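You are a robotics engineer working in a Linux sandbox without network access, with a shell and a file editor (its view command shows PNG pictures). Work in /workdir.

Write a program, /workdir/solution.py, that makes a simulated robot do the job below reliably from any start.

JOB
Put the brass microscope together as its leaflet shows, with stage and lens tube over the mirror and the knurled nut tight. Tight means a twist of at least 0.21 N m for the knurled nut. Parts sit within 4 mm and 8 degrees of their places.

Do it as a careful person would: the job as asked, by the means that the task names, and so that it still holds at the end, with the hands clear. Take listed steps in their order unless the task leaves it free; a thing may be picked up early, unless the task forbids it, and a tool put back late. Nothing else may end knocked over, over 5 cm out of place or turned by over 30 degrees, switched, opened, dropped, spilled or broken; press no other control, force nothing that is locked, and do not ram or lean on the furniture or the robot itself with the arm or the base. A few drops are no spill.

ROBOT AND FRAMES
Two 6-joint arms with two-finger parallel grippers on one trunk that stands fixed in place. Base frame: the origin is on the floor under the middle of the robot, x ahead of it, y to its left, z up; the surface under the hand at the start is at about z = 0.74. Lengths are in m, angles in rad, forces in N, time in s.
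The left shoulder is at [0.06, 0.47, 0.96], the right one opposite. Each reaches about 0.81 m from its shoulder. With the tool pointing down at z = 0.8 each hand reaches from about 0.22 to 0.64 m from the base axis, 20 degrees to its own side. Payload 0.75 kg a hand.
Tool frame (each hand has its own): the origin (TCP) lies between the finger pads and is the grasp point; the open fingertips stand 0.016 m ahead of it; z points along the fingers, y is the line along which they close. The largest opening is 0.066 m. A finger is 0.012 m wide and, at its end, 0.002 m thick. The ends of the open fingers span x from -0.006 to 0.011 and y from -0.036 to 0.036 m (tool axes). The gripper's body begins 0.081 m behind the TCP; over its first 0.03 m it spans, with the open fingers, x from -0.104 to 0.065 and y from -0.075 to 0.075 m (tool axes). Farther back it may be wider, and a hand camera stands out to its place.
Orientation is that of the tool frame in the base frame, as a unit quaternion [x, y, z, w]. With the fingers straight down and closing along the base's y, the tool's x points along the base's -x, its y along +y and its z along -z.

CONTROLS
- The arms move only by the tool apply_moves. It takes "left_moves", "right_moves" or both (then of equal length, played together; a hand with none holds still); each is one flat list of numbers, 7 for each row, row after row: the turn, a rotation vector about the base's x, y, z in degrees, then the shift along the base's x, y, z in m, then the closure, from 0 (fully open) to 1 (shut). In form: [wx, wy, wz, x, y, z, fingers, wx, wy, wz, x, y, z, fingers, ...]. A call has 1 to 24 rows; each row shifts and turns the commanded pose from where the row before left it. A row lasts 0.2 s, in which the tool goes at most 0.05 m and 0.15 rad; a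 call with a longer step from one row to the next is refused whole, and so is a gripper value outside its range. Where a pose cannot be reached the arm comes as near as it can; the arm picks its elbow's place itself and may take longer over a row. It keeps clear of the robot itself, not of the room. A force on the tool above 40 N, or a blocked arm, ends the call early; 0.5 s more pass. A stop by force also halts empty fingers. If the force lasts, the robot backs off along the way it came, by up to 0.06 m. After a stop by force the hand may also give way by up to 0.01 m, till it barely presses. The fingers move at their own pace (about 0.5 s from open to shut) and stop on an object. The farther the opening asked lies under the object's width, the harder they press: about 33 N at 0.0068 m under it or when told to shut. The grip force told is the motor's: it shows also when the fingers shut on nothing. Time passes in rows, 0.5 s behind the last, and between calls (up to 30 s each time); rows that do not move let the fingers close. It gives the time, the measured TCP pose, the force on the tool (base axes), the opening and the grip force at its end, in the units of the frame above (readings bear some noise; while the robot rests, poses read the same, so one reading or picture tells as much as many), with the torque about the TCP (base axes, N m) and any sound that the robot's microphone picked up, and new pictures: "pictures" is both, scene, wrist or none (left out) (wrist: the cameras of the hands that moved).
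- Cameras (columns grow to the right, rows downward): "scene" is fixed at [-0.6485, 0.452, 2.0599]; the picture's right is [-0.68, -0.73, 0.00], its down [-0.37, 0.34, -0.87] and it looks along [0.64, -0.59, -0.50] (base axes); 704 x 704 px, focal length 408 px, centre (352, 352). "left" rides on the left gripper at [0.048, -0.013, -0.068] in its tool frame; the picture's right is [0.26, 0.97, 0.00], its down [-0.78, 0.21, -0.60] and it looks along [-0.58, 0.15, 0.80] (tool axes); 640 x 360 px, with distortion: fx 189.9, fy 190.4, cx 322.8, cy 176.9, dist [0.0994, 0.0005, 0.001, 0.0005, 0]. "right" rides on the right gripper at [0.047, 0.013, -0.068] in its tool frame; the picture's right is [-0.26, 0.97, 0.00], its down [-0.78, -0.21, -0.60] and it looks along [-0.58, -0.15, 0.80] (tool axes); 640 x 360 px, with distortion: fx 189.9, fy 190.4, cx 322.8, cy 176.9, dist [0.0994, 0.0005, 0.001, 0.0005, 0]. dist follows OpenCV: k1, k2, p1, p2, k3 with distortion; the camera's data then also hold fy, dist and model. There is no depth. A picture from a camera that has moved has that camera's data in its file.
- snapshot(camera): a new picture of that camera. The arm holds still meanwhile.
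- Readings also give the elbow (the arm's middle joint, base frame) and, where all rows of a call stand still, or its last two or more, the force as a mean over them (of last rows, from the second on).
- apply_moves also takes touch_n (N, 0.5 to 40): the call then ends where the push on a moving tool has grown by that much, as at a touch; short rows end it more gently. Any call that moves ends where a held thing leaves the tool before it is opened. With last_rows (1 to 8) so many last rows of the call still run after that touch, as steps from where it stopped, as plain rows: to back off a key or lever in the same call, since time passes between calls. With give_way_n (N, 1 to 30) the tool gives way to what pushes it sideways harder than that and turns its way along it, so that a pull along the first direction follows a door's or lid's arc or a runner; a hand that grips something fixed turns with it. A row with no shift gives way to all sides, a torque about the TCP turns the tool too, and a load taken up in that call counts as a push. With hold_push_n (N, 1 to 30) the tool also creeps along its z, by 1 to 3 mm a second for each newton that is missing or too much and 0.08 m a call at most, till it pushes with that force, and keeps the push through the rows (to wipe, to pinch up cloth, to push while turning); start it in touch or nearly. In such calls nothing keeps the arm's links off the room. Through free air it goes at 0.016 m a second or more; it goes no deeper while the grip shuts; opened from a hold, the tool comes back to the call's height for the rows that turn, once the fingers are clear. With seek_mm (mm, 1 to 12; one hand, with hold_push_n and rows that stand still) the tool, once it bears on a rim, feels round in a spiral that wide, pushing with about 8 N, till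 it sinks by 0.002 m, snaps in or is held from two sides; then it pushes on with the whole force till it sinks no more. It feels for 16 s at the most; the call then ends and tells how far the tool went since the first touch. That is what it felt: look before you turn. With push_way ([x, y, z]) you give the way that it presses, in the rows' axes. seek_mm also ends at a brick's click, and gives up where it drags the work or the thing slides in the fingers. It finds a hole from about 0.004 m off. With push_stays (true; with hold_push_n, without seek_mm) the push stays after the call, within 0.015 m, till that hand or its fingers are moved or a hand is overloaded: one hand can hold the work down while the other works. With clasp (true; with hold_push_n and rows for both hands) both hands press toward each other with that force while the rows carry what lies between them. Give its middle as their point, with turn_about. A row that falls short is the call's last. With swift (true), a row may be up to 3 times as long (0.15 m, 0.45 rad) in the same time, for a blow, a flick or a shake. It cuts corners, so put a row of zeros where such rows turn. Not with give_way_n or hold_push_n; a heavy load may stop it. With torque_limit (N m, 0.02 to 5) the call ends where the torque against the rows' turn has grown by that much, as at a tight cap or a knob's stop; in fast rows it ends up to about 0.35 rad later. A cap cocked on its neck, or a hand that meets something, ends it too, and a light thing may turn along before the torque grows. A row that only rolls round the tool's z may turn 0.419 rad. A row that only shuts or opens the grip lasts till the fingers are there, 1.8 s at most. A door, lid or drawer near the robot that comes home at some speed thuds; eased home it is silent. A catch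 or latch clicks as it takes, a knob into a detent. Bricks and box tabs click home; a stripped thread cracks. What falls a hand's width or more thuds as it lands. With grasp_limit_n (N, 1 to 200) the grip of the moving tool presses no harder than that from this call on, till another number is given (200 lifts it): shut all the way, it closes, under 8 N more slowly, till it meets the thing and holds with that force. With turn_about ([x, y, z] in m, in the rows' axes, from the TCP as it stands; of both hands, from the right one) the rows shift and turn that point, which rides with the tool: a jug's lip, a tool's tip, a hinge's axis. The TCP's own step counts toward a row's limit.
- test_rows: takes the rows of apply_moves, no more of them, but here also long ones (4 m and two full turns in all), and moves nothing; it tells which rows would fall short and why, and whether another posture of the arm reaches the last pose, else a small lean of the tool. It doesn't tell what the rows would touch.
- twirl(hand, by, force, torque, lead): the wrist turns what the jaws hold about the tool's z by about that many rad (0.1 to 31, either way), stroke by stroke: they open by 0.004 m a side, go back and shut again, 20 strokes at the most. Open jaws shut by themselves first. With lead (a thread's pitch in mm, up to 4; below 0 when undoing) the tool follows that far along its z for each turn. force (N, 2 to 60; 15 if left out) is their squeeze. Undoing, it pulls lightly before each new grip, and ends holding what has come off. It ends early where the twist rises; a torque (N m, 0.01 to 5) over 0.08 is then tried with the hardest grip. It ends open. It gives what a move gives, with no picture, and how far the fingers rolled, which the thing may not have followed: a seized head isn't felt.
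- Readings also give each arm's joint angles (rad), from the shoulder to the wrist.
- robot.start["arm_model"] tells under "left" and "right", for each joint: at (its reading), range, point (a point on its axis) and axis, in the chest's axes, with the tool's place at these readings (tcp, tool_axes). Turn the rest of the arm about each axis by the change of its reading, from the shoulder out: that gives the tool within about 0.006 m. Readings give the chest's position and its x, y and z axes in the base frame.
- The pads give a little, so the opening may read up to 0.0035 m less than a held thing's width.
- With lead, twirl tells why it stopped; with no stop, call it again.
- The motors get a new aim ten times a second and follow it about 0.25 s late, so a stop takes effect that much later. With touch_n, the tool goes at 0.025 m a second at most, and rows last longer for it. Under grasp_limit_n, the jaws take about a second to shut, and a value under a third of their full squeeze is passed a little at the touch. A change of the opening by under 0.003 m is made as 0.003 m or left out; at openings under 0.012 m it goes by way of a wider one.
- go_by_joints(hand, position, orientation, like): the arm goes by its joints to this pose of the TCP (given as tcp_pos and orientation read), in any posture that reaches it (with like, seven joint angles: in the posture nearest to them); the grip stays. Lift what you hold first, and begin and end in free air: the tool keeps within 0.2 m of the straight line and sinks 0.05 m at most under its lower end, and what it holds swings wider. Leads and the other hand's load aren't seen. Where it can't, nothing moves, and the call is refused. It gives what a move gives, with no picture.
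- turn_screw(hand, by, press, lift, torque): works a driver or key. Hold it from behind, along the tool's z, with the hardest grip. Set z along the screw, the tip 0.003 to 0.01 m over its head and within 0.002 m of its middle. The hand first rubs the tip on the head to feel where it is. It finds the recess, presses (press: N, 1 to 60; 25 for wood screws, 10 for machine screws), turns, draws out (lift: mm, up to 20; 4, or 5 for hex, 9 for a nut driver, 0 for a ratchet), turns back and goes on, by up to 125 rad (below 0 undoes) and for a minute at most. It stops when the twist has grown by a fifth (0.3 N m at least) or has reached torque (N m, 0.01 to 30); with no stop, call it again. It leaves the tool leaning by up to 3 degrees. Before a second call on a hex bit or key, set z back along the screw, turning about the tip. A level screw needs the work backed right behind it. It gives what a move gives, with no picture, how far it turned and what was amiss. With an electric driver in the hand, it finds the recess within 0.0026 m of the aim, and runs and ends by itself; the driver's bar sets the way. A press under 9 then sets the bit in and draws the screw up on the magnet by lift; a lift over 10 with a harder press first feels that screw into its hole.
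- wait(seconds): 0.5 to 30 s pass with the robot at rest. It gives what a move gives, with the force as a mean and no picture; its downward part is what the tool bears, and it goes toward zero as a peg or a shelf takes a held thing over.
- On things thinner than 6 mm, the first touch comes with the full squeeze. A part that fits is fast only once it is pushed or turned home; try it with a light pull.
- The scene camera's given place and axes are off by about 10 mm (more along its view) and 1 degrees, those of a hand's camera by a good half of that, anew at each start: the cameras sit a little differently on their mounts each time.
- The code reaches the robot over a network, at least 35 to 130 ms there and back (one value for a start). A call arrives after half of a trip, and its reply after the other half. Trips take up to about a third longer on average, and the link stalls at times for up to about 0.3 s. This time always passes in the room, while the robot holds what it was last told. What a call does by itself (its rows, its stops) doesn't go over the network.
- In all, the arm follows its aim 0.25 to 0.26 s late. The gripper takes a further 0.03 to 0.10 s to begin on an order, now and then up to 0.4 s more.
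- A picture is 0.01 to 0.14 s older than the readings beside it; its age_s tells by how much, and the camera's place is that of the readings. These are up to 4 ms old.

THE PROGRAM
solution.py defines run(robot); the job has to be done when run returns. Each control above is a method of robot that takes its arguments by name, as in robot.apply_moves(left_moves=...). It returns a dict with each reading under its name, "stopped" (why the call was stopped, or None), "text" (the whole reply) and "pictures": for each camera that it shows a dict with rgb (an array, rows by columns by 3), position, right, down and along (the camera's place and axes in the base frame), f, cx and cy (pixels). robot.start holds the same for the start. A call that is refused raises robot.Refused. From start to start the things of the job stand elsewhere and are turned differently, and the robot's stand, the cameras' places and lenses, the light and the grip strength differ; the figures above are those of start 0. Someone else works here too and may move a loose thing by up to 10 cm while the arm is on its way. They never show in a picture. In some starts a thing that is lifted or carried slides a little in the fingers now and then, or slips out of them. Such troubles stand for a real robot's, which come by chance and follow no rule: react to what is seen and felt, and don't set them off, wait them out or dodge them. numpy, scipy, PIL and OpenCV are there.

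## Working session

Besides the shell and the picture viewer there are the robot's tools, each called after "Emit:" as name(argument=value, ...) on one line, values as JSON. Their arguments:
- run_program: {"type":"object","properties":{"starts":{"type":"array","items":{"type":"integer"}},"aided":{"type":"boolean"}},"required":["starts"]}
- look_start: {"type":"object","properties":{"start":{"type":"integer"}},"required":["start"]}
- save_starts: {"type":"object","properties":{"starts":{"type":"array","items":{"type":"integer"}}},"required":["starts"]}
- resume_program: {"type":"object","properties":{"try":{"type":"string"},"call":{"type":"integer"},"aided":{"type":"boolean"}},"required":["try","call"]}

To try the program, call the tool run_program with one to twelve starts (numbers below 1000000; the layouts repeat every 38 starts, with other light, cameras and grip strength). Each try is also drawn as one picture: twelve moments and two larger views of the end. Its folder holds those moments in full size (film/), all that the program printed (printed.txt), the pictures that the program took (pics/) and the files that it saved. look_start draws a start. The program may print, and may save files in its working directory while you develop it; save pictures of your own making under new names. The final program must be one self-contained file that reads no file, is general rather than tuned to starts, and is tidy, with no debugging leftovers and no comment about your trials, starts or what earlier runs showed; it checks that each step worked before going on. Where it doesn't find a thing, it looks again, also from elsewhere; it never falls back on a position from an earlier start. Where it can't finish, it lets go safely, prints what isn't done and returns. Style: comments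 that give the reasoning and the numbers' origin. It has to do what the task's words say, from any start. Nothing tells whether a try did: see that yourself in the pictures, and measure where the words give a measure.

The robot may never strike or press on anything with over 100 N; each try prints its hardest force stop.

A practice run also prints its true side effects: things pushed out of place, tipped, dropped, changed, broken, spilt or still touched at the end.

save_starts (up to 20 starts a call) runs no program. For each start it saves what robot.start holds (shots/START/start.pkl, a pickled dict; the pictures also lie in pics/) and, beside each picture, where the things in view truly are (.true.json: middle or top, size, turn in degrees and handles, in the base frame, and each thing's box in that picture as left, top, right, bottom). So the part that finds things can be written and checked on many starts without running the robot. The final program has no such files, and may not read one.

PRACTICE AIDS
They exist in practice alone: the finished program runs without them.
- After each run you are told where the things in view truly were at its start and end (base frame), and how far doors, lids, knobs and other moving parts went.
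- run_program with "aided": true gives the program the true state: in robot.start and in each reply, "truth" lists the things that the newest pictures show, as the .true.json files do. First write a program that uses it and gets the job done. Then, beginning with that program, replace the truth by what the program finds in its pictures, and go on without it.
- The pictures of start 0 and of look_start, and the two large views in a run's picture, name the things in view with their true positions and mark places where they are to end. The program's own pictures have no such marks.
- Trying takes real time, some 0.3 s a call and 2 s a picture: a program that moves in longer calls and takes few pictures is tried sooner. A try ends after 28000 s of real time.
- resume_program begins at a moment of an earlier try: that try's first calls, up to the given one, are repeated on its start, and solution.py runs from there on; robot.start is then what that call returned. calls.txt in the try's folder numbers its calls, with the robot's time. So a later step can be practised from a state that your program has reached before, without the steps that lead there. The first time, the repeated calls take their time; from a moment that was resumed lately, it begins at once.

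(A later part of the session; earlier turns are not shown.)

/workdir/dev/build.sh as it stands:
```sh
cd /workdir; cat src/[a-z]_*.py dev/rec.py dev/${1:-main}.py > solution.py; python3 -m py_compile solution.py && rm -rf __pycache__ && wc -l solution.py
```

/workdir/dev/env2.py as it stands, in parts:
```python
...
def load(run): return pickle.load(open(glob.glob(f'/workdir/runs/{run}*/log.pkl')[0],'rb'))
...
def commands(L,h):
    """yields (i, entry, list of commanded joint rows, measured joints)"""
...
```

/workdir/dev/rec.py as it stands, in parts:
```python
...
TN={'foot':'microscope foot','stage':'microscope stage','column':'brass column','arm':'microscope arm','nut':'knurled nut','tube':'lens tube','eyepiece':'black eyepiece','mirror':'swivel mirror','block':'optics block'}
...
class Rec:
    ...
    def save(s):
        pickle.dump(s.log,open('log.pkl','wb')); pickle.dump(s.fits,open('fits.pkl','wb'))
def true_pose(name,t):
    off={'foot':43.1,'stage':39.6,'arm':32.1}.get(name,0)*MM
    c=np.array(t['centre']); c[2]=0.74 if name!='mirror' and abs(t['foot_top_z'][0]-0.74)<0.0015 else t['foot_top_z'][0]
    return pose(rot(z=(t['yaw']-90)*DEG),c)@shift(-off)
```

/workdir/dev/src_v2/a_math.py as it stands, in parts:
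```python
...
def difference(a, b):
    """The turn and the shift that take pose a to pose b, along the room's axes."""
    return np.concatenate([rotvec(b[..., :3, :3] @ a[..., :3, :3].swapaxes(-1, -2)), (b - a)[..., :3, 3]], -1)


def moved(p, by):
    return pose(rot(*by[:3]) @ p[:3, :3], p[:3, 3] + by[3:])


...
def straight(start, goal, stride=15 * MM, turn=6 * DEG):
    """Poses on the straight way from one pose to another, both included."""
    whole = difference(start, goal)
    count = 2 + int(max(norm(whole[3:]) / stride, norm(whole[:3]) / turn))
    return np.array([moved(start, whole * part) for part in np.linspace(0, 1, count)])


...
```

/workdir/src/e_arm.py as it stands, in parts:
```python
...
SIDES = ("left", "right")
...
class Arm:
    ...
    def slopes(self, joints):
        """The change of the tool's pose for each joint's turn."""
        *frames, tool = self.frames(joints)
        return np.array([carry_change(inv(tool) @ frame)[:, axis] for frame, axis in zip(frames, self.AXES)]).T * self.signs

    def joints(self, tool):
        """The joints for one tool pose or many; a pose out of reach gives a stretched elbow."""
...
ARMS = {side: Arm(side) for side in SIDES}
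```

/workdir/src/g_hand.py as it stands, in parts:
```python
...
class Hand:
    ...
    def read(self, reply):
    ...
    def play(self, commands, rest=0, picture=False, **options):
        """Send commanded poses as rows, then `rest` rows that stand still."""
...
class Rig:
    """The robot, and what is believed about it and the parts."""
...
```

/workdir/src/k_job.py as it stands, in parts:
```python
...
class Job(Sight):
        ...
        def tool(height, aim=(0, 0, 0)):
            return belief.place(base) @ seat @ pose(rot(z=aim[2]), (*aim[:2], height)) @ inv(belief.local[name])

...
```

```bash
cd /workdir; cat src/j_sight.py src/k_job.py; cat dev/main.py dev/rec.py dev/env2.py dev/over.py
```

```text
# ------------------------------------------------------------------ looking about
def in_pads(local, turn, move):
    """The covariance of a held part that shifts between the pads; the deviations go by the tool's axes."""
    change = carry_change(inv(local) @ shift(*FINGERTIP - (0, 0, 9 * MM)))
    return change @ spread(np.multiply(turn, DEG), np.multiply(move, MM)) @ change.T


class Sight(Rig):
    """Takes the hands about the table, and keeps the belief in step with their pictures."""
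    GOOD = 0.45  # the share of a thing's outline that has to show

    def __init__(self, robot):
        super().__init__(robot)
        self.clutter, self.table = np.zeros((0, 3)), np.zeros(CELLS, bool)
        self.random = np.random.default_rng(0)

    def scene(self):
        return Scene(self.hands, {name: self.belief.place(name) for name in self.belief.things()}, self.clutter, self.table)

    def travel(self, hand, tool, gap=None):
        goal = hand.joints_for(tool)
        if hand.arm.room(goal) < -0.08:
            raise Trouble(f"the {hand.side} hand can't reach that far")
        carried = hand.holds and (hand.holds, self.belief.local[hand.holds])
        way = self.scene().way(hand, goal, max(hand.gap, gap or 0), carried)
        if gap:
            hand.closure = max(0, 1 - gap / FULL_GAP)
        hand.follow(way, 0.025 if carried else 0.04)

    def park(self, hand):
        """High up in front of its own shoulder, clear of the work and of the other arm."""
        tool = pose(aimed(0, np.pi), hand.arm.shoulder * (1, 0.95, 1) + (0.22, 0, 0.06))
        if norm((hand.place - tool)[:3, 3]) > 0.05:
            self.travel(hand, tool)

    def go(self, hand, tool, gap=None):
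        for other in self.hands.values():
            if other is not hand:
                self.park(other)
        self.travel(hand, tool, gap)

    def stand(self, name, place, turn=3 * DEG, move=4 * MM):
        """Believe that a thing rests on the table at about this place."""
        rest = max(PARTS[name].rests, key=lambda rest: rest[2, :3] @ place[2, :3])
        place = pose(rot(z=heading(place @ inv(rest))) @ rest[:3, :3], np.r_[place[:2, 3], rest[2, 3]])
        axes = carry_change(pose(place[:3, :3].T))
        self.belief.add(name, None, place, np.zeros((6, 6)))
        self.belief.loosen(name, axes @ spread((0.1 * DEG, 0.1 * DEG, turn), (move, move, 0.3 * MM)) @ axes.T)

    def register(self, view, wanted=()):
        """Correct the belief by the things in a view, and tell which of them showed."""
        belief, shown = self.belief, []
        for name in belief.things():
            fit = self.fit(view, name)
            if belief.parent[name] == view.side:
                # From so near, the picture tells a small tilt worse than the way of taking hold did.
                slide = in_pads(belief.local[name], (2, 12, 3), (4, 1, 4))
                free = self.fit(view, name, slide)
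                if free.score > max(self.GOOD, fit.score + 0.06):
                    belief.loosen(name, slide)
                    fit = self.fit(view, name)
            elif name in wanted and (fit.score < 0.6 or fit.surprise > 25):
                nudge = spread(np.array([2, 2, 8]) * DEG, np.array([6, 6, 3]) * MM)
                if self.fit(view, name, nudge).score > max(self.GOOD, fit.score + 0.1):
                    belief.loosen(name, nudge)
                    fit = self.fit(view, name)
            if fit.score > self.GOOD and fit.count > 25:
                self.take_in(view, name, fit)
                shown.append(name)
        return shown

    def look(self, hand, *wanted):
        """Take a picture, in which the wanted things have to be where they are believed to be."""
        shown = self.register(self.picture(hand), wanted)
        missing = [name for name in wanted if name not in shown]
        if missing:
            raise Trouble(f"the {missing[0]} isn't where it was", *missing)

    def viewpoints(self, hand, target, count):
        """Tool poses from which the camera looks at a point, and which differ as much as they can."""
        around, roll, away, height = self.random.uniform((0, 0, 0.03, 0.27), (7, 7, 0.24, 0.32), (1500, 4)).T
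        eyes = np.c_[target[0] + away * np.cos(around), target[1] + away * np.sin(around), TABLE + height]
        cameras = about(2, around) @ about(1, np.pi + np.arctan2(away, height)) @ about(2, roll)
        cameras[:, :3, 3] = eyes
        tools = cameras @ inv(mount(hand.side))
        joints = hand.joints_for(tools)
        fine = ((hand.arm.room(joints) > 0.15) & (np.abs(joints[:, 3]) < 0.9) & (np.abs(joints[:, 5]) < 2.3)
                & (lean_of(tools) < 42 * DEG) & (eyes[:, 0] > 0.17) & (tools[:, 2, 3] > 0.95))
        if "foot" in self.belief.things():
            # The leaflet stands behind the post.
            fine &= apply(inv(self.belief.place("foot")), eyes)[:, 0] > -0.03
        tools, marks = tools[fine], np.c_[eyes, 0.04 * joints][fine]
        scene, chosen = self.scene(), []
        apart = 1 + norm(marks - marks.mean(0))
        while len(chosen) < count and apart.max(initial=0) > 0:
            number = apart.argmax()
            if scene.clearance(hand, hand.joints_for(tools[number]), FULL_GAP) > 18 * MM:
                chosen.append(tools[number])
                apart = np.minimum(apart, norm(marks - marks[number]))
            apart[number] = 0
        return sorted(chosen, key=lambda tool: hand.joints_for(tool)[5])

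    def tour(self, hand, target, count):
        """Pictures of a point from several sides."""
        views = []
        for tool in self.viewpoints(hand, target, count):
            self.go(hand, tool, FULL_GAP)
            views.append(self.picture(hand))
            self.register(views[-1])
        return views

    def find_foot(self, hand):
        """A first picture of the foot takes out most of an arm's error."""
        self.go(hand, pose(aimed(15 * DEG, np.pi + (0.3 if hand.side == "left" else -0.5)),
                           (0.27, 0.14 if hand.side == "left" else -0.06, 0.98)), FULL_GAP)
        view = self.picture(hand)
        if "foot" not in self.belief.things():
            self.stand("foot", true_pose("foot", self.robot.T[TN["foot"]]))
        self.register(view)
        return view

    def survey(self):
        views = []
        for hand, aside in zip(self.hands.values(), ((0.08, -0.18, 0), (0.06, 0.23, 0))):
            views.append(self.find_foot(hand))
            for name in PARTS:
                if name not in self.belief.things() and TN[name] in self.robot.T:
                    self.find(name, look=False)
            views += self.tour(hand, apply(self.belief.place("foot"), (0.04, 0, 0)), 4)
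            views += self.tour(hand, apply(self.belief.place("foot"), aside), 3)
        F = self.belief.place("foot") @ shift(0.043)
        g = CORNER + CELL * np.stack(np.meshgrid(*[np.arange(n) for n in CELLS], indexing='ij'), -1)
        loc = apply(inv(F), np.dstack([g, np.full(g.shape[:2], TABLE)]))
        self.table = (loc[..., 0] < 0.225) & (loc[..., 0] > -0.19) & (loc[..., 1] > -0.275) & (loc[..., 1] < 0.35)
        cl = [apply(F, (-0.2 - 0.36 * z, y, z)) for y in np.arange(-0.21, 0.22, 0.01) for z in np.arange(0, 0.27, 0.01)]
        self.clutter = np.array(cl + [apply(F, (x, 0.385, z)) for x in np.arange(-0.17, -0.04, 0.01) for z in np.arange(0, 0.15, 0.01)])

    def find(self, name, near=None, look=True):
        if look:
            near = self.belief.place("foot")[:3, 3] if near is None else near
            self.belief.forget(name)
            hand = min(self.hands.values(), key=lambda hand: norm(hand.arm.shoulder - near))
            self.tour(hand, near, 4)
            self.robot.snapshot(camera="scene")
        t = self.robot.T[TN[name]]; T = true_pose(name, t)
        if look: print('FIND', name, t)
        if t.get('tilt', 0) > 20: raise SystemExit('lying')
        if T[2, 3] > TABLE + 0.003:
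            self.belief.add(name, None, T, np.zeros((6, 6))); self.belief.loosen(name, spread(2 * DEG, 3 * MM))
        else:
            self.stand(name, T)
        if 'block' in self.belief.things() and 'mirror' in self.belief.things():
            B = self.belief.place('block')
            if norm((B @ about(2, np.pi) @ PEG_HOLE - self.belief.place('mirror'))[:3, 3]) < 0.02: self.stand('block', B @ about(2, np.pi))


# ------------------------------------------------------------------ the job
GRIP_FORCE = 30  # N
# The job asks for 0.21 N m; the wrist's friction blurs the reading by about 0.06.
TWIST = 0.34
PITCH = 1.1 * MM
ANY_TURN = np.inf


class Job(Sight):
    def __init__(self, robot):
        super().__init__(robot)
        self.foot_placed = self.tight = False

    def fetch(self, move):
        hand, name, belief = move.hand, move.name, self.belief
        tool = move.start.place @ move.grip.tool
        grip = inv(belief.place(name)) @ tool
        self.go(hand, raised(tool, self.scene().lift_for(name)), move.grip.width + SPARE)
        for height, tolerance in ((15 * MM, 2.5 * MM), (0, 1.2 * MM)):
            self.look(hand, name)
            if norm((belief.place(name) @ grip - tool)[:3, 3]) > 12 * MM:
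                raise Trouble(f"the {name} has been moved")
            off = hand.steer(raised(belief.place(name) @ grip, height), tolerance)
        if norm(off[:2]) > 4 * MM or off[2] > 5.5 * MM:
            raise Trouble(f"the fingers didn't get round the {name}", name)
        hand.shut(GRIP_FORCE)
        if not min(hold.width for hold in PARTS[name].holds) - 5 * MM < hand.gap < move.grip.width + 4 * MM:
            hand.set_gap(move.grip.width + SPARE)
            raise Trouble(f"the fingers missed the {name}", name)
        hand.holds = name
        belief.hang(name, hand.side)
        # The pads bring the part to their middle and square it up.
        belief.loosen(name, in_pads(belief.local[name], (2, 0.7, 2 if move.grip.firm else 8), (0.5, 2, 0.5)))
        self.look(hand)

    def lift(self, hand):
        hand.rise(self.scene().lift_for(hand.holds))
        self.look(hand)

    def release(self, hand, onto):
        name, belief = hand.holds, self.belief
        hand.step(hand.place, hand.place, push=0)
        hand.holds = None
        if onto is None:
            self.stand(name, belief.place(name))
        else:
            belief.hang(name, onto)
            belief.loosen(name, spread(1.5 * DEG, 1 * MM))
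        hand.set_gap(hand.gap + SPARE + 2 * MM)
        hand.rise(self.scene().lift_for(name) if name == "foot" else HOVER)
        self.look(hand, name)

    def slide(self, hand, goal):
        """Drag the foot over the table, which takes about 15 N."""
        most_lead = hand.MOST_LEAD * (1, 1, 5, 5, 5, 1)
        hand.steer(goal @ inv(self.belief.local["foot"]), 4 * MM, tries=5, most_lead=most_lead)
        hand.play(straight(hand.command, hand.reading, 10 * MM, 3 * DEG)[1:], rest=1)
        self.look(hand)
        self.release(hand, None)

    def set_down(self, hand, place):
        name, belief = hand.holds, self.belief
        self.lift(hand)
        self.go(hand, raised(place, 30 * MM) @ inv(belief.local[name]))
        self.look(hand)
        tool = place @ inv(belief.local[name])
        hand.steer(raised(tool, 5 * MM), 2.5 * MM)
        for _ in range(8):
            height = hand.place[2, 3]
            hand.step(tool, tool, push=8 * MM)
            if height - hand.place[2, 3] < 0.8 * MM and height < tool[2, 3] + 4 * MM:
                break
        self.release(hand, None)

    def insert(self, hand, base, seat):
        """Let the held part down into its seat, a pose in the base's frame."""
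        name, belief = hand.holds, self.belief
        part = PARTS[name]

        def off():
            return change_from(belief.place(base) @ seat, belief.place(name))[3:]

        def tool(height, aim=(0, 0, 0)):
            return belief.place(base) @ seat @ pose(rot(z=aim[2]), (*aim[:2], height)) @ inv(belief.local[name])

        if norm(off()[:2]) < 3 * MM and off()[2] < part.snug - 3 * MM:
            hand.steer(tool(off()[2]), point=belief.local[name][:3, 3])
        else:
            self.lift(hand)
            self.go(hand, tool(part.travel + ABOVE_ENTRY))
            for height, tolerance in ((10 * MM, 2 * MM), (4 * MM, 0.8 * MM)):
                self.look(hand, base)
                hand.steer(tool(part.travel + height), tolerance, belief.local[name][:3, 3])
            print('   at entry', len(self.robot.log), off() * 1000)
        aim = last = np.zeros(3)
        stalls = 0
        for _ in range(70):
            height = off()[2]
            inside = height < part.snug - 3 * MM
            hand.step(tool(height, last), tool(height, aim), push=(8 + min(stalls, 12 if inside else 4)) * MM)
            last = aim
            print('     ', len(self.robot.log), stalls, off() * 1000, aim * 1000, difference(hand.reading, hand.command) * U)
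            if height - off()[2] > 0.8 * MM:
                if off()[2] < part.snug - 3 * MM:
                    belief.know(base, name, seat @ shift(z=off()[2]), ANY_TURN, (0.5 * MM, 0.5 * MM, np.inf))
                    aim = last = np.zeros(3)
                    stalls = 0
                continue
            if height < 3 * MM:
                break
            if stalls % 10 == 1:
                if abs(height - part.snug) < 2.5 * MM:
                    belief.know(base, name, seat @ shift(z=part.snug), ANY_TURN, (np.inf, np.inf, 0.5 * MM))
                self.look(hand)
            # It stands on a rim: rub to and fro over the hole's likely place, ever wider, and rock a square hole.
            reach = 0.45 * MM * np.sqrt(stalls)
            aim = np.array([reach * np.cos(2.4 * stalls), reach * np.sin(2.4 * stalls), 0 if part.round else 2 * DEG * np.sin(1.3 * stalls)])
            stalls += 1
            if stalls > 35:
                break
        if off()[2] > 3 * MM:
            raise Trouble(f"the {name} didn't go in")
        self.release(hand, "foot" if base != "block" else base)

    def carry_out(self, move):
        hand, name, belief = move.hand, move.name, self.belief
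        # A round part was planned for as if it stood turned towards the hand.
        end = move.end.place @ inv(move.start.place) @ belief.place(name)
        base = {"seat": PARTS[name].base, "block": "block", "table": None}[move.onto]
        seat = inv(belief.place("foot") @ PARTS[base].seat if move.onto == "seat" else belief.place(base)) @ end
        if not hand.holds:
            self.fetch(move)
        if name == "foot":
            self.slide(hand, end)
            self.foot_placed = True
        elif base is None:
            self.set_down(hand, end)
        else:
            self.insert(hand, base, seat)

    def tighten(self):
        belief, scene, grip = self.belief, self.scene(), TURNING_GRIP
        hand = max(self.hands.values(), key=lambda hand: scene.turning_room(hand, belief.place("foot")))
        way = hand.arm.signs[5]  # of the last joint, clockwise as seen from above

        def over_nut(roll):
            """The tool on the screw's axis, with its last joint at this angle."""
            tool = belief.place("foot") @ shift(z=belief.between("foot", "nut")[0][2, 3]) @ grip.tool
            return tool @ about(2, roll - way * hand.joints_for(tool)[5])

        self.go(hand, raised(over_nut(0), HOVER), grip.width + SPARE)
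        self.look(hand, "nut")
        hand.steer(raised(over_nut(0), 15 * MM), 2 * MM)
        for stroke in range(14):
            self.look(hand, "nut")
            hand.roll(-2.7 - way * hand.joints[5], 0.4, rest=2)
            off = hand.steer(over_nut(-2.7), 1 * MM)
            hand.shut(15)
            before = hand.joints[5]
            print('   stroke', stroke, len(self.robot.log), off * 1000, 'gap', hand.gap, 'nut z', belief.between("foot", "nut")[0][:3, 3] * 1000, self.robot.T[TN['nut']])
            if abs(hand.gap + 1.5 * MM - grip.width) > 3.5 * MM:
                hand.set_gap(grip.width + SPARE)
                raise Trouble("the fingers missed the nut", "nut")
            reply = hand.roll(5.4, 0.2, torque_limit=0.12)
            print('      ', reply['stopped'], hand.joints[5], hand.twist)
            if reply["stopped"]:
                hand.shut(GRIP_FORCE)
                while way * hand.joints[5] < 2.7 and not self.tight:
                    hand.roll(0.04, rest=2)
                    print('        ', hand.joints[5], hand.twist, difference(hand.reading, hand.command) * U)
                    self.tight = -hand.twist > TWIST
                    if change_from(hand.reading, hand.command)[2] > 0.4: raise SystemExit('lead')
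                hand.roll(change_from(hand.command, hand.reading)[2])
            belief.local["nut"] = belief.local["nut"] @ shift(z=-PITCH * abs(hand.joints[5] - before) / (2 * np.pi))
            belief.loosen("nut", spread(0.3 * DEG, np.array([0.2, 0.2, 0.5]) * MM))
            hand.set_gap(grip.width + 12 * MM)
            if self.tight:
                break
        hand.rise(HOVER)
        self.look(hand, "nut")
        if not self.tight:
            raise Trouble("the nut doesn't get tight")

    def advance(self):
        """Do the next thing; False when nothing is left."""
        scene = self.scene()
        held = [hand.holds for hand in self.hands.values() if hand.holds]
        due = next((name for name in ORDER if not scene.seated(name)), None)
        if not held and not self.tight and due in ("tube", "eyepiece", None):
            self.robot.tag = 'tighten'
            self.tighten()
            return True
        if due is None:
            return False
        if held:
            move = scene.plan(due) if held == [due] else scene.relay(held[0], list(scene.takes(held[0])))
        else:
            move = None if self.foot_placed else scene.plan_foot()
            self.foot_placed = move is None
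            move = move or scene.plan(due)
            move = move and scene.with_foresight(move)
        if move is None:
            raise SystemExit(f"no hand can bring the {due} to its place")
        self.robot.tag = move.name
        print('MOVE', len(self.robot.log), move.hand.side, move.name, move.onto, f'lean {lean_of(move.end.place @ move.grip.tool) / DEG:.0f}', difference(move.start.place, move.end.place) * U)
        self.carry_out(move)
        print('  rests', change_from(self.scene().seat_of(move.name), self.belief.place(move.name)) * U if move.onto == 'seat' else difference(move.end.place, self.belief.place(move.name)) * U, self.robot.T[TN[move.name]])
        return True

    def recover(self, trouble):
        places = {name: self.belief.place(name)[:3, 3] for name in trouble.names}
        for hand in self.hands.values():
            if hand.holds in trouble.names:
                self.belief.forget(hand.holds)
                hand.holds = None
                hand.set_gap(FULL_GAP / 2)
            if hand.holds:
                self.lift(hand)
            elif hand.place[2, 3] < 0.95:
                hand.rise(HOVER)
        for name, place in places.items():
            self.find(name, place)

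    def work(self):
        self.robot.tag = 'survey'
        self.survey()
        for _ in range(24):
            try:
                if not self.advance():
                    break
            except Trouble as trouble:
                print('TROUBLE', len(self.robot.log), trouble)
                self.robot.tag = 'recover'
                self.recover(trouble)
        for hand in self.hands.values():
            self.park(hand)

def run(robot):
    import traceback
    R=Rec(robot); job=Job(R)
    fit0=job.fit
    def fit(view,name,*a):
        f=fit0(view,name,*a)
        if f.count>0: R.fits.append((len(R.log)-1,view.side,name,f.outline.pixels.astype(np.float32),f.hits.astype(np.float32),f.score,f.surprise,bool(a)))
        return f
    job.fit=fit
    try: job.work()
    except SystemExit as e: print('EXIT',e)
    except Exception: print(traceback.format_exc())
    finally: R.save()


# ---- development only
import pickle, time
TN={'foot':'microscope foot','stage':'microscope stage','column':'brass column','arm':'microscope arm','nut':'knurled nut','tube':'lens tube','eyepiece':'black eyepiece','mirror':'swivel mirror','block':'optics block'}
np.set_printoptions(precision=2,suppress=True,linewidth=200)
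U=np.array([57.3,57.3,57.3,1e3,1e3,1e3])
class Rec:
    def __init__(s,robot):
        s.robot=robot; s.start=robot.start; s.Refused=robot.Refused; s.log=[('start',{},robot.start,'')]; s.tag=''; s.T={}; s.note(robot.start); s.fits=[]; s.last=robot.start
    def note(s,r): s.T.update({t['name']:t for t in r.get('truth',[])})
    def __getattr__(s,name):
        def f(**kw):
            r=getattr(s.robot,name)(**kw); s.log.append((name,kw,r,s.tag)); s.note(r); s.last=r
            if r.get('stopped') or any('reach' in k for k in r): print('   STOP',len(s.log)-1,name,r.get('stopped'),[r[k] for k in r if 'reach' in k])
            return r
        return f
    def save(s):
        pickle.dump(s.log,open('log.pkl','wb')); pickle.dump(s.fits,open('fits.pkl','wb'))
def true_pose(name,t):
    off={'foot':43.1,'stage':39.6,'arm':32.1}.get(name,0)*MM
    c=np.array(t['centre']); c[2]=0.74 if name!='mirror' and abs(t['foot_top_z'][0]-0.74)<0.0015 else t['foot_top_z'][0]
    return pose(rot(z=(t['yaw']-90)*DEG),c)@shift(-off)
import glob,pickle,json,sys,time,copy
for _f in sorted(glob.glob('/workdir/src/[a-z]_*.py'))+['/workdir/dev/rec.py']: exec(compile(open(_f).read(),_f,'exec'))
def load(run): return pickle.load(open(glob.glob(f'/workdir/runs/{run}*/log.pkl')[0],'rb'))
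def shot(s): return pickle.load(open(f'/workdir/shots/{s}/start.pkl','rb'))
def tile(ims,cols,out):
    h=max(i.shape[0] for i in ims); w=max(i.shape[1] for i in ims); rows=(len(ims)+cols-1)//cols
    M=np.zeros((rows*h,cols*w,3),np.uint8)
    for k,i in enumerate(ims): M[k//cols*h:k//cols*h+i.shape[0],k%cols*w:k%cols*w+i.shape[1]]=i
    cv2.imwrite(out,M)
def measured(r,h):
    t=ARMS[h].tool(np.delete(r[h+'_joint angles'],2)); t[:3,3]=r[h+'_tcp_pos']; return t
def commands(L,h):
    """yields (i, entry, list of commanded joint rows, measured joints)"""
    C=measured(L[0][2],h)
    for i,e in enumerate(L):
        if h+'_tcp_pos' not in e[2]: continue
        rows=[]
        for row in np.reshape(e[1].get(h+'_moves',[]),(-1,7)):
            C=pose(rot(*row[:3]*DEG)@C[:3,:3],C[:3,3]+row[3:6]); rows.append(ARMS[h].joints(C))
        M=measured(e[2],h)
        yield i,e,rows,ARMS[h].joints(M)
        if e[2].get('stopped'): C=M
# usage: over.py run out cols scale x0 y0 x1 y1 calls...   (fitted outline points: green hit, red miss)
exec(open('/workdir/dev/env2.py').read())
run,out,cols,scale=sys.argv[1],sys.argv[2],int(sys.argv[3]),float(sys.argv[4]); x0,y0,x1,y1=map(int,sys.argv[5:9])
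L=load(run); F=pickle.load(open(glob.glob(f'/workdir/runs/{run}*/fits.pkl')[0],'rb')); ims=[]
for a in sys.argv[9:]:
    raw=a.endswith('r'); i=int(a.rstrip('r'))
    for side,p in L[i][2]['pictures'].items():
        im=cv2.resize(p['rgb'][y0:y1,x0:x1,::-1],None,fx=scale,fy=scale,interpolation=cv2.INTER_CUBIC if scale>=1 else cv2.INTER_AREA)
        for n,s,name,px,hit,score,*_ in F:
            if n==i and s==side and not raw:
                for (u,v),h in zip(px,hit): cv2.circle(im,(int((u-x0+.5)*scale),int((v-y0+.5)*scale)),1 if scale>1.5 else 0,(0,255,0) if h>0.4 else (0,0,255),-1)
        cv2.putText(im,f'{i} {side} {L[i][3]}',(3,14),0,0.5,(0,255,255),1); ims.append(im)
tile(ims,cols,out)
```

```bash
cd /workdir; export OMP_NUM_THREADS=1 OPENBLAS_NUM_THREADS=1; ls runs | tail -8; cat > /tmp/k.py <<'E'
exec(open('/workdir/dev/env2.py').read())
for run,h in (('015_start2','left'),('015_start2','right'),('015_start9','left'),('015_start9','right')):
    L=load(run); A=[];B=[];idx=[]
    C=None
    for i,e,rows,q in commands(L,h):
        if rows: C=rows[-1]
        if C is None or not rows or e[2].get('stopped'): continue
        r=e[2]; T=ARMS[h].tool(q); J=ARMS[h].slopes(q) # tool-frame twist per joint
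        w=np.r_[T[:3,:3].T@r[h+'_ft_torque'],T[:3,:3].T@r[h+'_ft_force']]
        A.append(C-q); B.append(J.T@w); idx.append(i)
    A=np.array(A);B=np.array(B)
    ok=np.abs(A).max(1)<0.35
    print(run,h,len(A))
    for j in range(6):
        a,b=A[ok,j],B[ok,j]; k=np.polyfit(a,b,1); print('  j',j,'k %.1f off %.2f resid %.2f corr %.2f  lead range deg %.1f..%.1f'%(k[0],k[1],np.std(b-np.polyval(k,a)),np.corrcoef(a,b)[0,1],a.min()*57.3,a.max()*57.3))
E
python3 /tmp/k.py
```

```text
011_start5
012_start2
012_start5
013_start14
013_start40
014_start2
015_start2
015_start9
015_start2 left 358
  j 0 k -33.6 off -0.01 resid 0.49 corr -0.67  lead range deg -0.9..5.7
  j 1 k -40.2 off -0.12 resid 1.44 corr -0.45  lead range deg -2.7..2.0
  j 2 k -9.6 off 0.10 resid 1.32 corr -0.18  lead range deg -3.2..2.9
  j 3 k -1.5 off -0.07 resid 0.27 corr -0.12  lead range deg -2.2..2.7
  j 4 k -2.9 off 0.05 resid 0.81 corr -0.09  lead range deg -4.0..2.1
  j 5 k -1.2 off 0.00 resid 0.08 corr -0.25  lead range deg -2.4..2.7
015_start2 right 413
  j 0 k -11.5 off -0.03 resid 0.27 corr -0.22  lead range deg -0.7..1.0
  j 1 k -12.7 off 0.19 resid 1.06 corr -0.36  lead range deg -5.6..1.9
  j 2 k 0.7 off 0.37 resid 0.95 corr 0.05  lead range deg -16.0..5.7
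  j 3 k 0.3 off -0.01 resid 0.10 corr 0.03  lead range deg -2.1..2.7
  j 4 k -1.4 off 0.16 resid 0.69 corr -0.15  lead range deg -5.8..19.7
  j 5 k -0.5 off 0.01 resid 0.04 corr -0.18  lead range deg -3.5..2.2
015_start9 left 286
  j 0 k -40.1 off -0.05 resid 0.59 corr -0.68  lead range deg -1.4..4.2
  j 1 k -18.3 off -0.22 resid 0.96 corr -0.47  lead range deg -7.8..1.0
  j 2 k 8.1 off -0.39 resid 1.56 corr 0.26  lead range deg -2.2..14.7
  j 3 k -1.6 off -0.04 resid 0.26 corr -0.14  lead range deg -3.1..3.9
  j 4 k -10.9 off -0.37 resid 1.08 corr -0.37  lead range deg -10.0..2.0
  j 5 k 0.3 off 0.01 resid 0.06 corr 0.11  lead range deg -4.4..4.5
015_start9 right 22
  j 0 k 26.9 off -0.15 resid 0.65 corr 0.30  lead range deg -0.4..1.0
  j 1 k 14.1 off 0.42 resid 0.24 corr 0.76  lead range deg -2.9..1.0
  j 2 k -24.9 off 0.13 resid 1.65 corr -0.46  lead range deg -2.6..3.4
  j 3 k -2.8 off 0.04 resid 0.15 corr -0.32  lead range deg -2.4..1.0
  j 4 k 11.8 off 0.20 resid 1.48 corr 0.24  lead range deg -3.9..1.1
  j 5 k 1.0 off -0.03 resid 0.06 corr 0.28  lead range deg -0.1..2.7
```

```bash
cd /workdir; export OMP_NUM_THREADS=1 OPENBLAS_NUM_THREADS=1; cat > /tmp/k.py <<'E'
exec(open('/workdir/dev/env2.py').read())
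for run in ('015_start2','015_start9'):
  L=load(run)
  for h in SIDES:
    C=None
    for i,e,rows,q in commands(L,h):
        if rows: C=rows[-1]
        if e[3]!='foot' or not rows: continue
        r=e[2]; T=ARMS[h].tool(q); J=ARMS[h].slopes(q)
        w=np.r_[T[:3,:3].T@r[h+'_ft_torque'],T[:3,:3].T@r[h+'_ft_force']]
        print(run[-2:],h[0],i,len(rows),'p',(T[:3,3]*1000).round(0),'lead',((C-q)*57.3).round(1),'tau',(J.T@w).round(1),'F',np.round(r[h+'_ft_force'],0),'gap %.1f'%(r[h+'_finger_gap']*1000))
E
python3 /tmp/k.py
```

```text
t2 l 43 19 p [455.  87. 908.] lead [ 0.7 -0.6  0.8 -1.1 -2.   0.4] tau [-0.   0.9  2.4 -0.   1.9  0.1] F [-7.  6. -1.] gap 28.1
t2 l 44 1 p [455.  86. 908.] lead [ 0.7 -0.7  0.9 -1.1 -2.   0.4] tau [0.1 0.5 1.9 0.  1.6 0. ] F [-6.  6. -0.] gap 28.1
t2 l 45 2 p [458.  84. 904.] lead [ 0.8 -0.7  1.8 -1.3 -2.1  0.3] tau [ 0.  -1.2 -0.9  0.1 -0.2  0.1] F [ 1. -1.  2.] gap 28.1
t2 l 46 3 p [456.  84. 893.] lead [ 0.7 -0.6  1.7 -1.3 -2.2  0.5] tau [-0.8 -1.1 -0.8 -0.2 -0.1  0.1] F [2. 0. 2.] gap 28.1
t2 l 47 3 p [455.  85. 881.] lead [ 0.8 -0.5  1.4 -1.5 -2.   0.7] tau [-0.2 -1.2 -0.9  0.  -0.2  0.1] F [ 1. -1.  2.] gap 28.1
t2 l 48 2 p [454.  85. 871.] lead [ 0.9 -0.4  1.  -1.7 -1.7  0.7] tau [-0.4 -0.5 -0.8 -0.1 -0.4  0. ] F [ 2. -1.  1.] gap 28.1
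t2 l 49 2 p [455.  84. 865.] lead [ 0.8 -0.   0.7 -1.6 -1.6  0.9] tau [ 0.3 -1.1 -0.8  0.2 -0.2  0. ] F [ 0. -1.  2.] gap 28.1
t2 l 50 3 p [455.  82. 854.] lead [ 0.8 -0.2  1.1 -1.6 -1.9  0.9] tau [ 0.2 -0.8 -0.5  0.1 -0.1  0. ] F [ 0. -1.  1.] gap 28.1
t2 l 51 2 p [456.  82. 844.] lead [ 0.8 -0.4  1.2 -1.6 -1.8  1. ] tau [-0.3 -0.4  0.1 -0.   0.2  0.1] F [-0.  1.  1.] gap 28.1
t2 l 52 2 p [456.  82. 836.] lead [ 0.9 -0.2  1.  -1.5 -1.7  1. ] tau [-0.6 -1.4 -1.  -0.1 -0.2  0. ] F [ 2. -0.  2.] gap 28.1
t2 l 53 1 p [456.  82. 836.] lead [ 0.9 -0.3  1.2 -1.5 -1.9  1. ] tau [-0.3 -1.  -0.4 -0.1  0.1  0. ] F [0. 0. 2.] gap 28.1
t2 l 54 2 p [455.  82. 829.] lead [ 0.8 -0.1  0.8 -1.4 -1.6  0.9] tau [-0.4 -0.6 -0.5 -0.1 -0.1  0. ] F [ 1. -0.  1.] gap 28.1
t2 l 55 2 p [455.  81. 823.] lead [ 0.7 -0.1  1.1 -1.3 -1.9  0.9] tau [-0.8 -0.9 -0.6 -0.2 -0.1  0. ] F [2. 0. 2.] gap 28.1
t2 l 56 2 p [455.  82. 822.] lead [ 0.8 -0.1  0.9 -1.3 -1.7  0.9] tau [-0.4 -1.3  0.2 -0.1  0.7  0.1] F [-3.  4.  3.] gap 11.7
t2 l 57 3 p [455.  82. 822.] lead [ 0.8 -0.1  0.9 -1.3 -1.7  0.9] tau [-0.2 -1.8 -0.4  0.   0.3  0.2] F [-2.  2.  4.] gap 11.7
t2 l 58 1 p [455.  82. 822.] lead [ 0.8 -0.1  0.8 -1.3 -1.6  0.9] tau [-0.4 -1.8 -0.3 -0.1  0.4  0.2] F [-2.  3.  4.] gap 11.7
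t2 l 59 2 p [455.  81. 822.] lead [ 1.7 -0.2  1.  -1.3 -1.2  2.4] tau [-0.8 -4.4 -4.  -0.6 -1.5 -0.5] F [ 7. -4.  6.] gap 12.0
t2 l 60 4 p [455.  81. 822.] lead [ 2.9 -0.2  1.  -0.5 -0.5  2.4] tau [-2.9 -3.4 -4.6 -1.2 -2.3 -0.5] F [13. -4.  3.] gap 12.5
t2 l 61 5 p [452.  83. 821.] lead [ 4.8 -0.1  0.6  0.3 -0.1  2.3] tau [-5.5 -3.5 -4.2 -2.  -2.  -0.5] F [15.  0.  4.] gap 12.5
t2 l 62 6 p [436.  75. 819.] lead [ 5.6 -0.2  0.4  0.9 -1.   1.6] tau [-6.5  0.1  0.3 -2.5  0.2 -0.2] F [ 8.  9. -0.] gap 12.0
t2 l 63 5 p [423.  61. 817.] lead [ 5.7 -0.6  0.5  0.9 -1.3  1.8] tau [-6.2 -0.3 -0.4 -2.6 -0.2 -0.2] F [9. 7. 0.] gap 12.0
t2 l 64 5 p [395.  40. 817.] lead [ 3.6 -2.  -0.3  0.4 -0.7  1.7] tau [-2.5  5.   1.1 -1.3 -1.2 -0.2] F [  8.  -2. -11.] gap 12.0
t2 l 65 3 p [384.  33. 817.] lead [ 2.1 -2.4 -0.1 -0.5 -0.9  1.7] tau [-1.7  2.4 -1.2 -0.9 -2.1 -0.3] F [ 9. -6. -7.] gap 12.0
t2 l 66 3 p [383.  33. 818.] lead [ 1.4 -2.5 -0.5 -1.  -0.5  1.9] tau [-1.   3.  -1.3 -0.7 -2.3 -0.4] F [ 9. -8. -9.] gap 12.0
t2 l 67 3 p [382.  34. 818.] lead [ 0.5 -2.6 -0.9 -1.4 -0.4  1.8] tau [ 0.2  6.6  1.7 -0.2 -1.4 -0. ] F [  4.  -6. -14.] gap 11.7
t2 l 68 3 p [386.  38. 818.] lead [ 0.1 -2.7 -1.1 -1.7 -0.6  1.6] tau [ 0.4  7.5  2.9  0.1 -0.8  0.1] F [  2.  -4. -15.] gap 12.0
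t2 l 69 2 p [391.  42. 819.] lead [-0.  -2.7 -1.3 -1.5 -0.9  1.3] tau [ 0.   8.9  5.7 -0.   0.8 -0.1] F [ -3.   3. -16.] gap 11.7
t2 l 70 1 p [398.  37. 834.] lead [ 0.1 -1.8 -0.4 -1.5 -1.3  1.2] tau [-0.1  5.8  2.8  0.1  0.1 -0.2] F [  2.  -1. -10.] gap 11.4
t2 l 71 5 p [399.  37. 834.] lead [ 0.1  0.4 -0.1 -1.6 -0.9  1.2] tau [ 0.4 -4.8 -2.6  0.3 -0.1  0.1] F [-1. -1.  9.] gap 11.7
t2 l 72 2 p [399.  37. 834.] lead [ 0.3 -0.   0.  -1.  -0.1  0.7] tau [-0.1  0.7 -0.  -0.2 -0.5  0. ] F [ 1. -1. -2.] gap 11.7
t2 l 73 1 p [399.  37. 834.] lead [ 0.4 -0.   0.  -1.1 -0.1  0.9] tau [-0.6  0.2 -0.4 -0.4 -0.6  0. ] F [ 2. -1. -1.] gap 11.7
t2 l 74 1 p [399.  37. 834.] lead [ 0.4  0.3  0.2 -1.1 -0.6  0.9] tau [ 0.1 -1.7 -1.6 -0.2 -0.6 -0. ] F [ 2. -3.  2.] gap 11.7
t2 l 75 2 p [398.  38. 833.] lead [ 0.4  0.2  0.1 -1.2 -0.6  0.9] tau [ 0.  -1.6 -1.3  0.  -0.5  0. ] F [ 1. -2.  2.] gap 29.9
t2 l 76 4 p [396.  40. 836.] lead [ 0.4 -1.4 -0.1 -1.5 -1.1  1. ] tau [ 0.   0.4 -0.6 -0.  -0.7  0. ] F [ 2. -3. -2.] gap 29.9
t2 l 77 2 p [397.  40. 841.] lead [ 0.3 -1.5 -0.6 -1.3 -0.8  1.1] tau [-0.7  2.2  1.  -0.2 -0.2  0. ] F [ 2.  0. -4.] gap 29.9
t2 l 78 3 p [398.  37. 851.] lead [ 0.3 -1.4 -0.6 -1.5 -0.7  1.3] tau [ 0.2  0.9  0.2  0.  -0.3 -0. ] F [ 1. -1. -2.] gap 29.9
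t2 l 79 3 p [398.  38. 862.] lead [ 0.3 -1.4 -0.7 -1.4 -0.4  1.4] tau [ 0.4  1.2  0.5  0.2 -0.1 -0. ] F [-0. -1. -2.] gap 29.9
t2 l 80 5 p [399.  38. 883.] lead [ 0.2 -1.3 -0.9 -1.2 -0.3  0.9] tau [-0.4  1.7  0.9 -0.1  0.  -0.1] F [ 1.  0. -3.] gap 29.9
t2 l 81 5 p [399.  38. 902.] lead [ 0.2 -1.4 -0.8 -1.1 -0.3  0.8] tau [-0.1  1.1  0.4 -0.1 -0.2 -0.1] F [ 1. -1. -2.] gap 29.9
t2 l 82 5 p [400.  37. 923.] lead [ 0.1 -1.5 -0.6 -1.1 -0.3  0.9] tau [ 0.   2.2  1.1 -0.  -0.1 -0.1] F [ 0. -1. -4.] gap 29.9
t2 l 83 1 p [400.  37. 924.] lead [ 0.2 -1.6 -0.2 -1.1 -0.6  1. ] tau [ 0.   1.5  0.7 -0.  -0.1 -0. ] F [ 0. -0. -3.] gap 29.9
t2 r 42 18 p [ 276. -440. 1034.] lead [ 0.5 -0.2  1.3 -1.  -0.9  0.6] tau [ 0.  -0.2 -1.5  0.2 -0.9  0.1] F [4. 1. 2.] gap 66.0
t9 l 43 19 p [554. 136. 909.] lead [ 0.2 -0.1 -0.7 -0.3  0.1  0.5] tau [-0.5  1.2  2.7 -0.   2.2 -0.1] F [-8.  7. -1.] gap 28.1
t9 l 44 1 p [554. 136. 910.] lead [ 0.2 -0.2 -0.6 -0.3  0.   0.5] tau [ 0.3  0.7  2.   0.2  1.7 -0. ] F [-7.  4. -0.] gap 28.1
t9 l 45 2 p [555. 134. 903.] lead [ 0.2 -0.3  0.2 -0.5 -0.2  0.7] tau [ 0.4 -1.1 -1.   0.  -0.4 -0. ] F [ 1. -2.  2.] gap 28.1
t9 l 46 3 p [555. 137. 890.] lead [ 0.3  0.1 -0.7 -0.2  0.4 -0. ] tau [-0.3 -0.7 -0.8 -0.2 -0.4 -0.1] F [ 2. -1.  1.] gap 28.1
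t9 l 47 3 p [555. 136. 882.] lead [ 0.4  0.6 -1.2 -0.1  0.8 -0.1] tau [-0.1 -0.9 -0.6 -0.1 -0.1 -0. ] F [ 0. -0.  2.] gap 28.1
t9 l 48 3 p [554. 136. 868.] lead [ 0.5  0.2 -0.8 -0.2  0.3  0. ] tau [-0.2 -0.   1.1  0.   1.   0. ] F [-5.  3.  1.] gap 28.1
t9 l 49 2 p [555. 134. 862.] lead [ 0.4  0.5 -0.9 -0.1  0.8  0.2] tau [-0.1 -1.  -0.9 -0.1 -0.3 -0. ] F [ 2. -1.  2.] gap 28.1
t9 l 50 3 p [554. 133. 851.] lead [ 0.3  0.5 -0.7 -0.1  0.5  0.3] tau [ 0.1 -1.  -0.6 -0.1 -0.1 -0.1] F [ 0. -0.  2.] gap 28.1
t9 l 51 3 p [554. 133. 840.] lead [ 0.3  0.6 -0.9 -0.2  0.6  0.3] tau [-0.7 -1.1 -0.9 -0.2 -0.2 -0. ] F [2. 0. 2.] gap 28.1
t9 l 52 1 p [553. 133. 840.] lead [ 0.3  0.5 -0.7 -0.2  0.5  0.3] tau [-0.5 -1.4 -1.  -0.2 -0.2 -0. ] F [2. 0. 2.] gap 28.1
t9 l 53 2 p [553. 134. 832.] lead [ 0.2  0.7 -1.3 -0.3  0.8  0.3] tau [-0.4 -1.  -0.7 -0.2 -0.1 -0. ] F [1. 0. 2.] gap 28.1
t9 l 54 2 p [553. 134. 825.] lead [ 0.2  1.  -1.8 -0.4  1.1  0.3] tau [-0.2 -1.5 -1.1 -0.1 -0.3 -0. ] F [ 1. -0.  2.] gap 28.1
t9 l 55 1 p [553. 134. 823.] lead [ 0.1  1.  -2.2 -0.2  1.3  0.3] tau [ 0.3 -1.7 -0.2  0.1  0.5 -0. ] F [-3.  2.  4.] gap 28.1
t9 l 56 1 p [553. 134. 823.] lead [-0.   0.8 -1.8 -0.1  0.8  0.3] tau [-0.4 -0.5  1.7 -0.   1.7 -0. ] F [-8.  6.  3.] gap 27.8
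t9 l 57 2 p [554. 134. 823.] lead [-0.   0.7 -1.7 -0.1  0.8  0.2] tau [ 0.1 -0.9  0.9  0.1  1.1 -0.1] F [-6.  4.  3.] gap 11.7
t9 l 58 3 p [554. 134. 823.] lead [-0.   0.7 -1.7 -0.1  0.8  0.2] tau [-0.5 -0.5  1.3 -0.1  1.2 -0.1] F [-6.  6.  2.] gap 11.7
t9 l 59 1 p [554. 134. 823.] lead [-0.   0.7 -1.7 -0.1  0.8  0.2] tau [-0.2 -0.8  1.2  0.   1.2 -0.2] F [-6.  5.  3.] gap 11.7
t9 l 60 3 p [553. 134. 823.] lead [ 0.5 -0.  -0.6  0.3  1.9  0.3] tau [-0.1 -3.5 -5.3 -0.5 -2.9 -0.2] F [14. -9.  3.] gap 12.0
t9 l 61 4 p [542. 140. 823.] lead [ 1.3 -0.2 -0.2  0.3  1.9  0.3] tau [-1.2 -2.3 -4.9 -0.6 -3.2  0.1] F [14. -7.  0.] gap 12.0
t9 l 62 4 p [532. 145. 823.] lead [ 2.4 -0.2 -0.3  0.3  1.8  0. ] tau [-2.5 -3.1 -5.6 -0.8 -3.2  0.2] F [16. -6.  1.] gap 12.0
t9 l 63 4 p [522. 146. 823.] lead [ 3.3 -0.1 -0.5  1.   1.6 -0.5] tau [-4.2 -2.2 -3.8 -1.2 -2.1  0.1] F [13. -0.  1.] gap 12.0
t9 l 64 4 p [512. 145. 822.] lead [ 4.2 -0.1 -0.5  1.5  1.2 -0.2] tau [-4.6 -1.8 -3.5 -1.6 -1.8 -0. ] F [13.  1.  1.] gap 12.0
t9 l 65 4 p [463. 104. 818.] lead [-0.4 -0.5 -0.5  0.2  0.1 -0.1] tau [-0.3 -0.2  0.4 -0.1  0.3 -0.1] F [-1.  2.  1.] gap 0.0
t9 l 81 16 p [521. 135. 918.] lead [-0.5 -0.1  0.7 -0.1 -0.3 -0.5] tau [0.6 0.4 1.4 0.2 1.3 0. ] F [-6.  3. -0.] gap 28.1
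t9 l 82 1 p [521. 135. 918.] lead [-0.5 -0.1  0.8 -0.1 -0.3 -0.5] tau [-0.1  0.5  1.7 -0.   1.5  0.1] F [-6.  4. -0.] gap 28.1
t9 l 83 2 p [523. 134. 910.] lead [-0.5 -0.1  1.  -0.1 -0.  -0.4] tau [-0.  -1.  -0.8 -0.1 -0.2  0. ] F [ 1. -1.  2.] gap 28.1
t9 l 84 3 p [522. 136. 901.] lead [-0.5 -0.   1.3 -0.2 -0.3 -0.1] tau [ 0.2 -0.7 -0.5  0.1 -0.2  0. ] F [ 1. -1.  1.] gap 28.1
t9 l 85 3 p [521. 137. 888.] lead [-0.5 -0.1  1.2 -0.3 -0.4 -0. ] tau [ 0.3 -1.7 -1.1  0.1 -0.2 -0. ] F [ 1. -1.  3.] gap 28.1
t9 l 86 2 p [523. 138. 880.] lead [-0.5 -0.3  1.8 -0.4 -0.6  0.1] tau [ 0.2 -0.4 -0.2  0.1  0.1  0. ] F [-0. -0.  1.] gap 28.1
t9 l 87 3 p [520. 142. 864.] lead [-0.5 -0.1  0.3 -0.1  0.2  0. ] tau [ 0.5 -1.2 -1.4  0.2 -0.7 -0. ] F [ 3. -3.  2.] gap 28.1
t9 l 88 2 p [521. 141. 861.] lead [-0.6  0.3  0.3  0.2  0.1 -0.1] tau [ 0.9 -0.7 -0.3  0.2  0.1 -0.1] F [-1. -1.  2.] gap 28.1
t9 l 89 3 p [521. 141. 849.] lead [-0.5  0.   0.6 -0.2 -0.1 -0.2] tau [ 0.  -0.   0.9  0.   0.8  0.1] F [-4.  2.  1.] gap 28.1
t9 l 90 2 p [522. 142. 841.] lead [-0.6  0.1  0.8  0.  -0.2 -0.4] tau [ 0.5 -1.2 -1.   0.1 -0.3  0. ] F [ 1. -2.  2.] gap 28.1
t9 l 91 1 p [522. 142. 840.] lead [-0.5  0.1  0.6 -0.1  0.  -0.4] tau [ 0.3 -1.2 -1.1  0.1 -0.4  0. ] F [ 2. -2.  2.] gap 28.1
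t9 l 92 2 p [521. 143. 835.] lead [-0.5  0.6  0.  -0.1  0.3 -0.4] tau [ 0.  -1.7 -1.3 -0.  -0.3  0. ] F [ 1. -1.  3.] gap 28.1
t9 l 93 2 p [521. 143. 826.] lead [-0.5  0.7 -0.  -0.2  0.1 -0.3] tau [ 0.1 -1.  -0.3 -0.   0.2 -0. ] F [-1.  0.  2.] gap 28.1
t9 l 94 2 p [521. 143. 826.] lead [-0.5  0.7  0.  -0.4  0.2 -0.3] tau [ 0.1 -2.7 -1.7  0.1 -0.2  0.1] F [ 1. -1.  5.] gap 11.7
t9 l 95 3 p [521. 143. 826.] lead [-0.5  0.7 -0.  -0.4  0.2 -0.3] tau [ 0.2 -2.7 -1.8 -0.  -0.3  0.1] F [ 1. -2.  5.] gap 11.7
t9 l 96 1 p [521. 143. 826.] lead [-0.5  0.7 -0.  -0.4  0.2 -0.3] tau [ 0.9 -2.9 -1.8  0.2 -0.2  0.1] F [ 0. -2.  5.] gap 11.7
t9 l 97 2 p [520. 143. 826.] lead [ 0.2  0.3  0.7 -0.2  1.4  0.4] tau [-0.4 -3.3 -5.  -0.3 -2.8 -0. ] F [12. -8.  3.] gap 12.0
t9 l 98 4 p [512. 147. 826.] lead [1.  0.1 1.1 0.4 1.5 0.1] tau [-2.3 -3.3 -5.5 -0.9 -3.2 -0. ] F [16. -6.  2.] gap 12.0
t9 l 99 2 p [510. 148. 826.] lead [ 1.7  0.1  1.   0.8  1.7 -0.4] tau [-3.2 -3.7 -5.7 -1.1 -3.4  0. ] F [16. -4.  2.] gap 12.0
t9 l 100 2 p [508. 149. 826.] lead [ 2.4  0.3  0.5  1.1  2.  -0.7] tau [-3.9 -3.  -5.1 -1.3 -3.2  0.1] F [16. -3.  1.] gap 12.0
t9 l 101 2 p [504. 149. 826.] lead [ 2.9  0.4  0.3  1.2  1.2 -0.8] tau [-3.6 -0.1 -0.  -1.  -0.2  0.2] F [ 3.  6. -0.] gap 12.0
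t9 l 102 2 p [503. 149. 826.] lead [ 3.4  0.5  0.2  1.3  0.4 -0.9] tau [-4.8 -0.6  0.6 -1.3  0.6  0.3] F [1. 9. 2.] gap 12.0
t9 l 103 2 p [503. 148. 826.] lead [ 3.9  0.5  0.1  1.3 -0.3 -0.4] tau [-4.7 -2.   0.  -1.5  0.9  0.3] F [1. 9. 5.] gap 12.0
t9 l 104 6 p [503. 148. 826.] lead [ 0.   0.  -0.   0.   0.  -0.1] tau [-0.2  1.1  1.4  0.1  0.5 -0. ] F [-3.  2. -2.] gap 12.0
t9 l 105 1 p [503. 148. 826.] lead [ 0.  -0.1  0.1 -0.  -0.2 -0.1] tau [-0.6  0.9  1.4 -0.   0.7  0. ] F [-3.  4. -1.] gap 12.0
t9 l 106 2 p [503. 148. 826.] lead [ 0.   0.4  0.4 -0.  -1.  -0. ] tau [-0.2 -0.9  1.4  0.1  1.6  0. ] F [-6.  5.  4.] gap 12.0
t9 l 107 2 p [505. 147. 825.] lead [ 0.   0.4  0.2 -0.  -0.  -0. ] tau [ 0.   0.1  1.1 -0.1  0.9 -0.1] F [-4.  3.  1.] gap 29.9
t9 l 108 4 p [504. 148. 827.] lead [ 0.  -1.4  0.3  0.  -0.3 -0.1] tau [ 0.2  0.9 -0.   0.  -0.4 -0.1] F [ 1. -1. -2.] gap 29.9
t9 l 109 2 p [505. 147. 836.] lead [-0.  -1.4  0.2  0.   0.2 -0.2] tau [ 0.   1.2 -0.3 -0.  -0.8 -0.1] F [ 3. -2. -3.] gap 29.9
t9 l 110 2 p [505. 147. 843.] lead [-0.  -1.4  0.2  0.1  0.1 -0.4] tau [-0.6  1.9  0.9 -0.2 -0.1 -0. ] F [ 1.  1. -4.] gap 29.9
t9 l 111 3 p [505. 147. 854.] lead [-0.1 -1.6  0.4  0.2 -0.2 -0.4] tau [ 0.   1.3  0.5  0.  -0.2  0. ] F [ 0. -0. -3.] gap 29.9
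t9 l 112 5 p [505. 147. 874.] lead [-0.1 -1.7  0.5  0.2 -0.3 -0.5] tau [-0.4  1.6  0.7 -0.1 -0.2  0. ] F [ 1.  0. -3.] gap 29.9
t9 l 113 5 p [506. 146. 894.] lead [-0.1 -2.1  1.1  0.3 -0.6 -0.5] tau [-0.3  1.6  0.8 -0.1 -0.1  0. ] F [ 1.  0. -3.] gap 29.9
t9 l 114 5 p [505. 146. 915.] lead [-0.2 -2.1  1.3  0.4 -0.6 -0.5] tau [-0.6  1.7  0.8 -0.2 -0.1  0.1] F [ 1.  0. -3.] gap 29.9
t9 l 115 1 p [506. 146. 916.] lead [-0.2 -2.   1.3  0.4 -0.6 -0.5] tau [-0.1  1.5  0.7 -0.1 -0.1  0. ] F [ 1. -0. -3.] gap 29.9
t9 r 42 19 p [ 282. -458. 1033.] lead [ 1.   0.1  1.2 -1.1 -1.4  1.3] tau [ 0.4  0.1 -1.3  0.3 -0.9  0.1] F [4. 2. 1.] gap 66.0
```

```bash
cd /workdir; export OMP_NUM_THREADS=1 OPENBLAS_NUM_THREADS=1; python3 - <<'E'
s=open('dev/rec.py').read()
if 'def print' not in s:
    s=s.replace("class Rec:","import builtins\ndef print(*a):\n    with open('dbg.txt','a') as f: builtins.print(*a,file=f)\nclass Rec:")
open('dev/rec.py','w').write(s)
E
cat > dev/e11.py <<'E'
def run(robot):
    R=Rec(robot); rig=Rig(R); h=rig.hands['left']; h.closure=1.0
    K=np.array([75,170,150,65,100,25.])
    def foot():
        h.play([],rest=1,picture=True); t=R.T[TN['foot']]; return true_pose('foot',t)
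    F0=foot(); T0=h.reading.copy(); C0=h.command.copy()
    d=np.array([-0.85,0.5,0]); gone=0
    for dist,pace in ((0.03,0.01),(0.03,0.005),(0.03,0.02)):
        cs=[]
        for s in np.arange(0,dist+1e-6,pace):
            T=moved(T0,np.r_[0,0,0,d*(gone+s)]); q=h.arm.joints(T)
            tau=h.arm.slopes(q).T@np.r_[0,0,0,T[:3,:3].T@d*13]
            cs.append(h.arm.tool(q+tau/K))
        gone+=dist
        r=h.play(list(straight(h.command,cs[0],0.02)[1:])+cs[1:],rest=1)
        print('end',difference(T0,h.reading)*U,'F',r['left_ft_force'],r['left_ft_torque'])
        h.play(straight(h.command,h.reading,0.02)[1:])
        F=foot()
        print('tool',difference(T0,h.reading)*U,'foot',difference(F0,F)*U,h.gap)
    R.save()
E
sh dev/build.sh e11
```

```text
1798 solution.py
```

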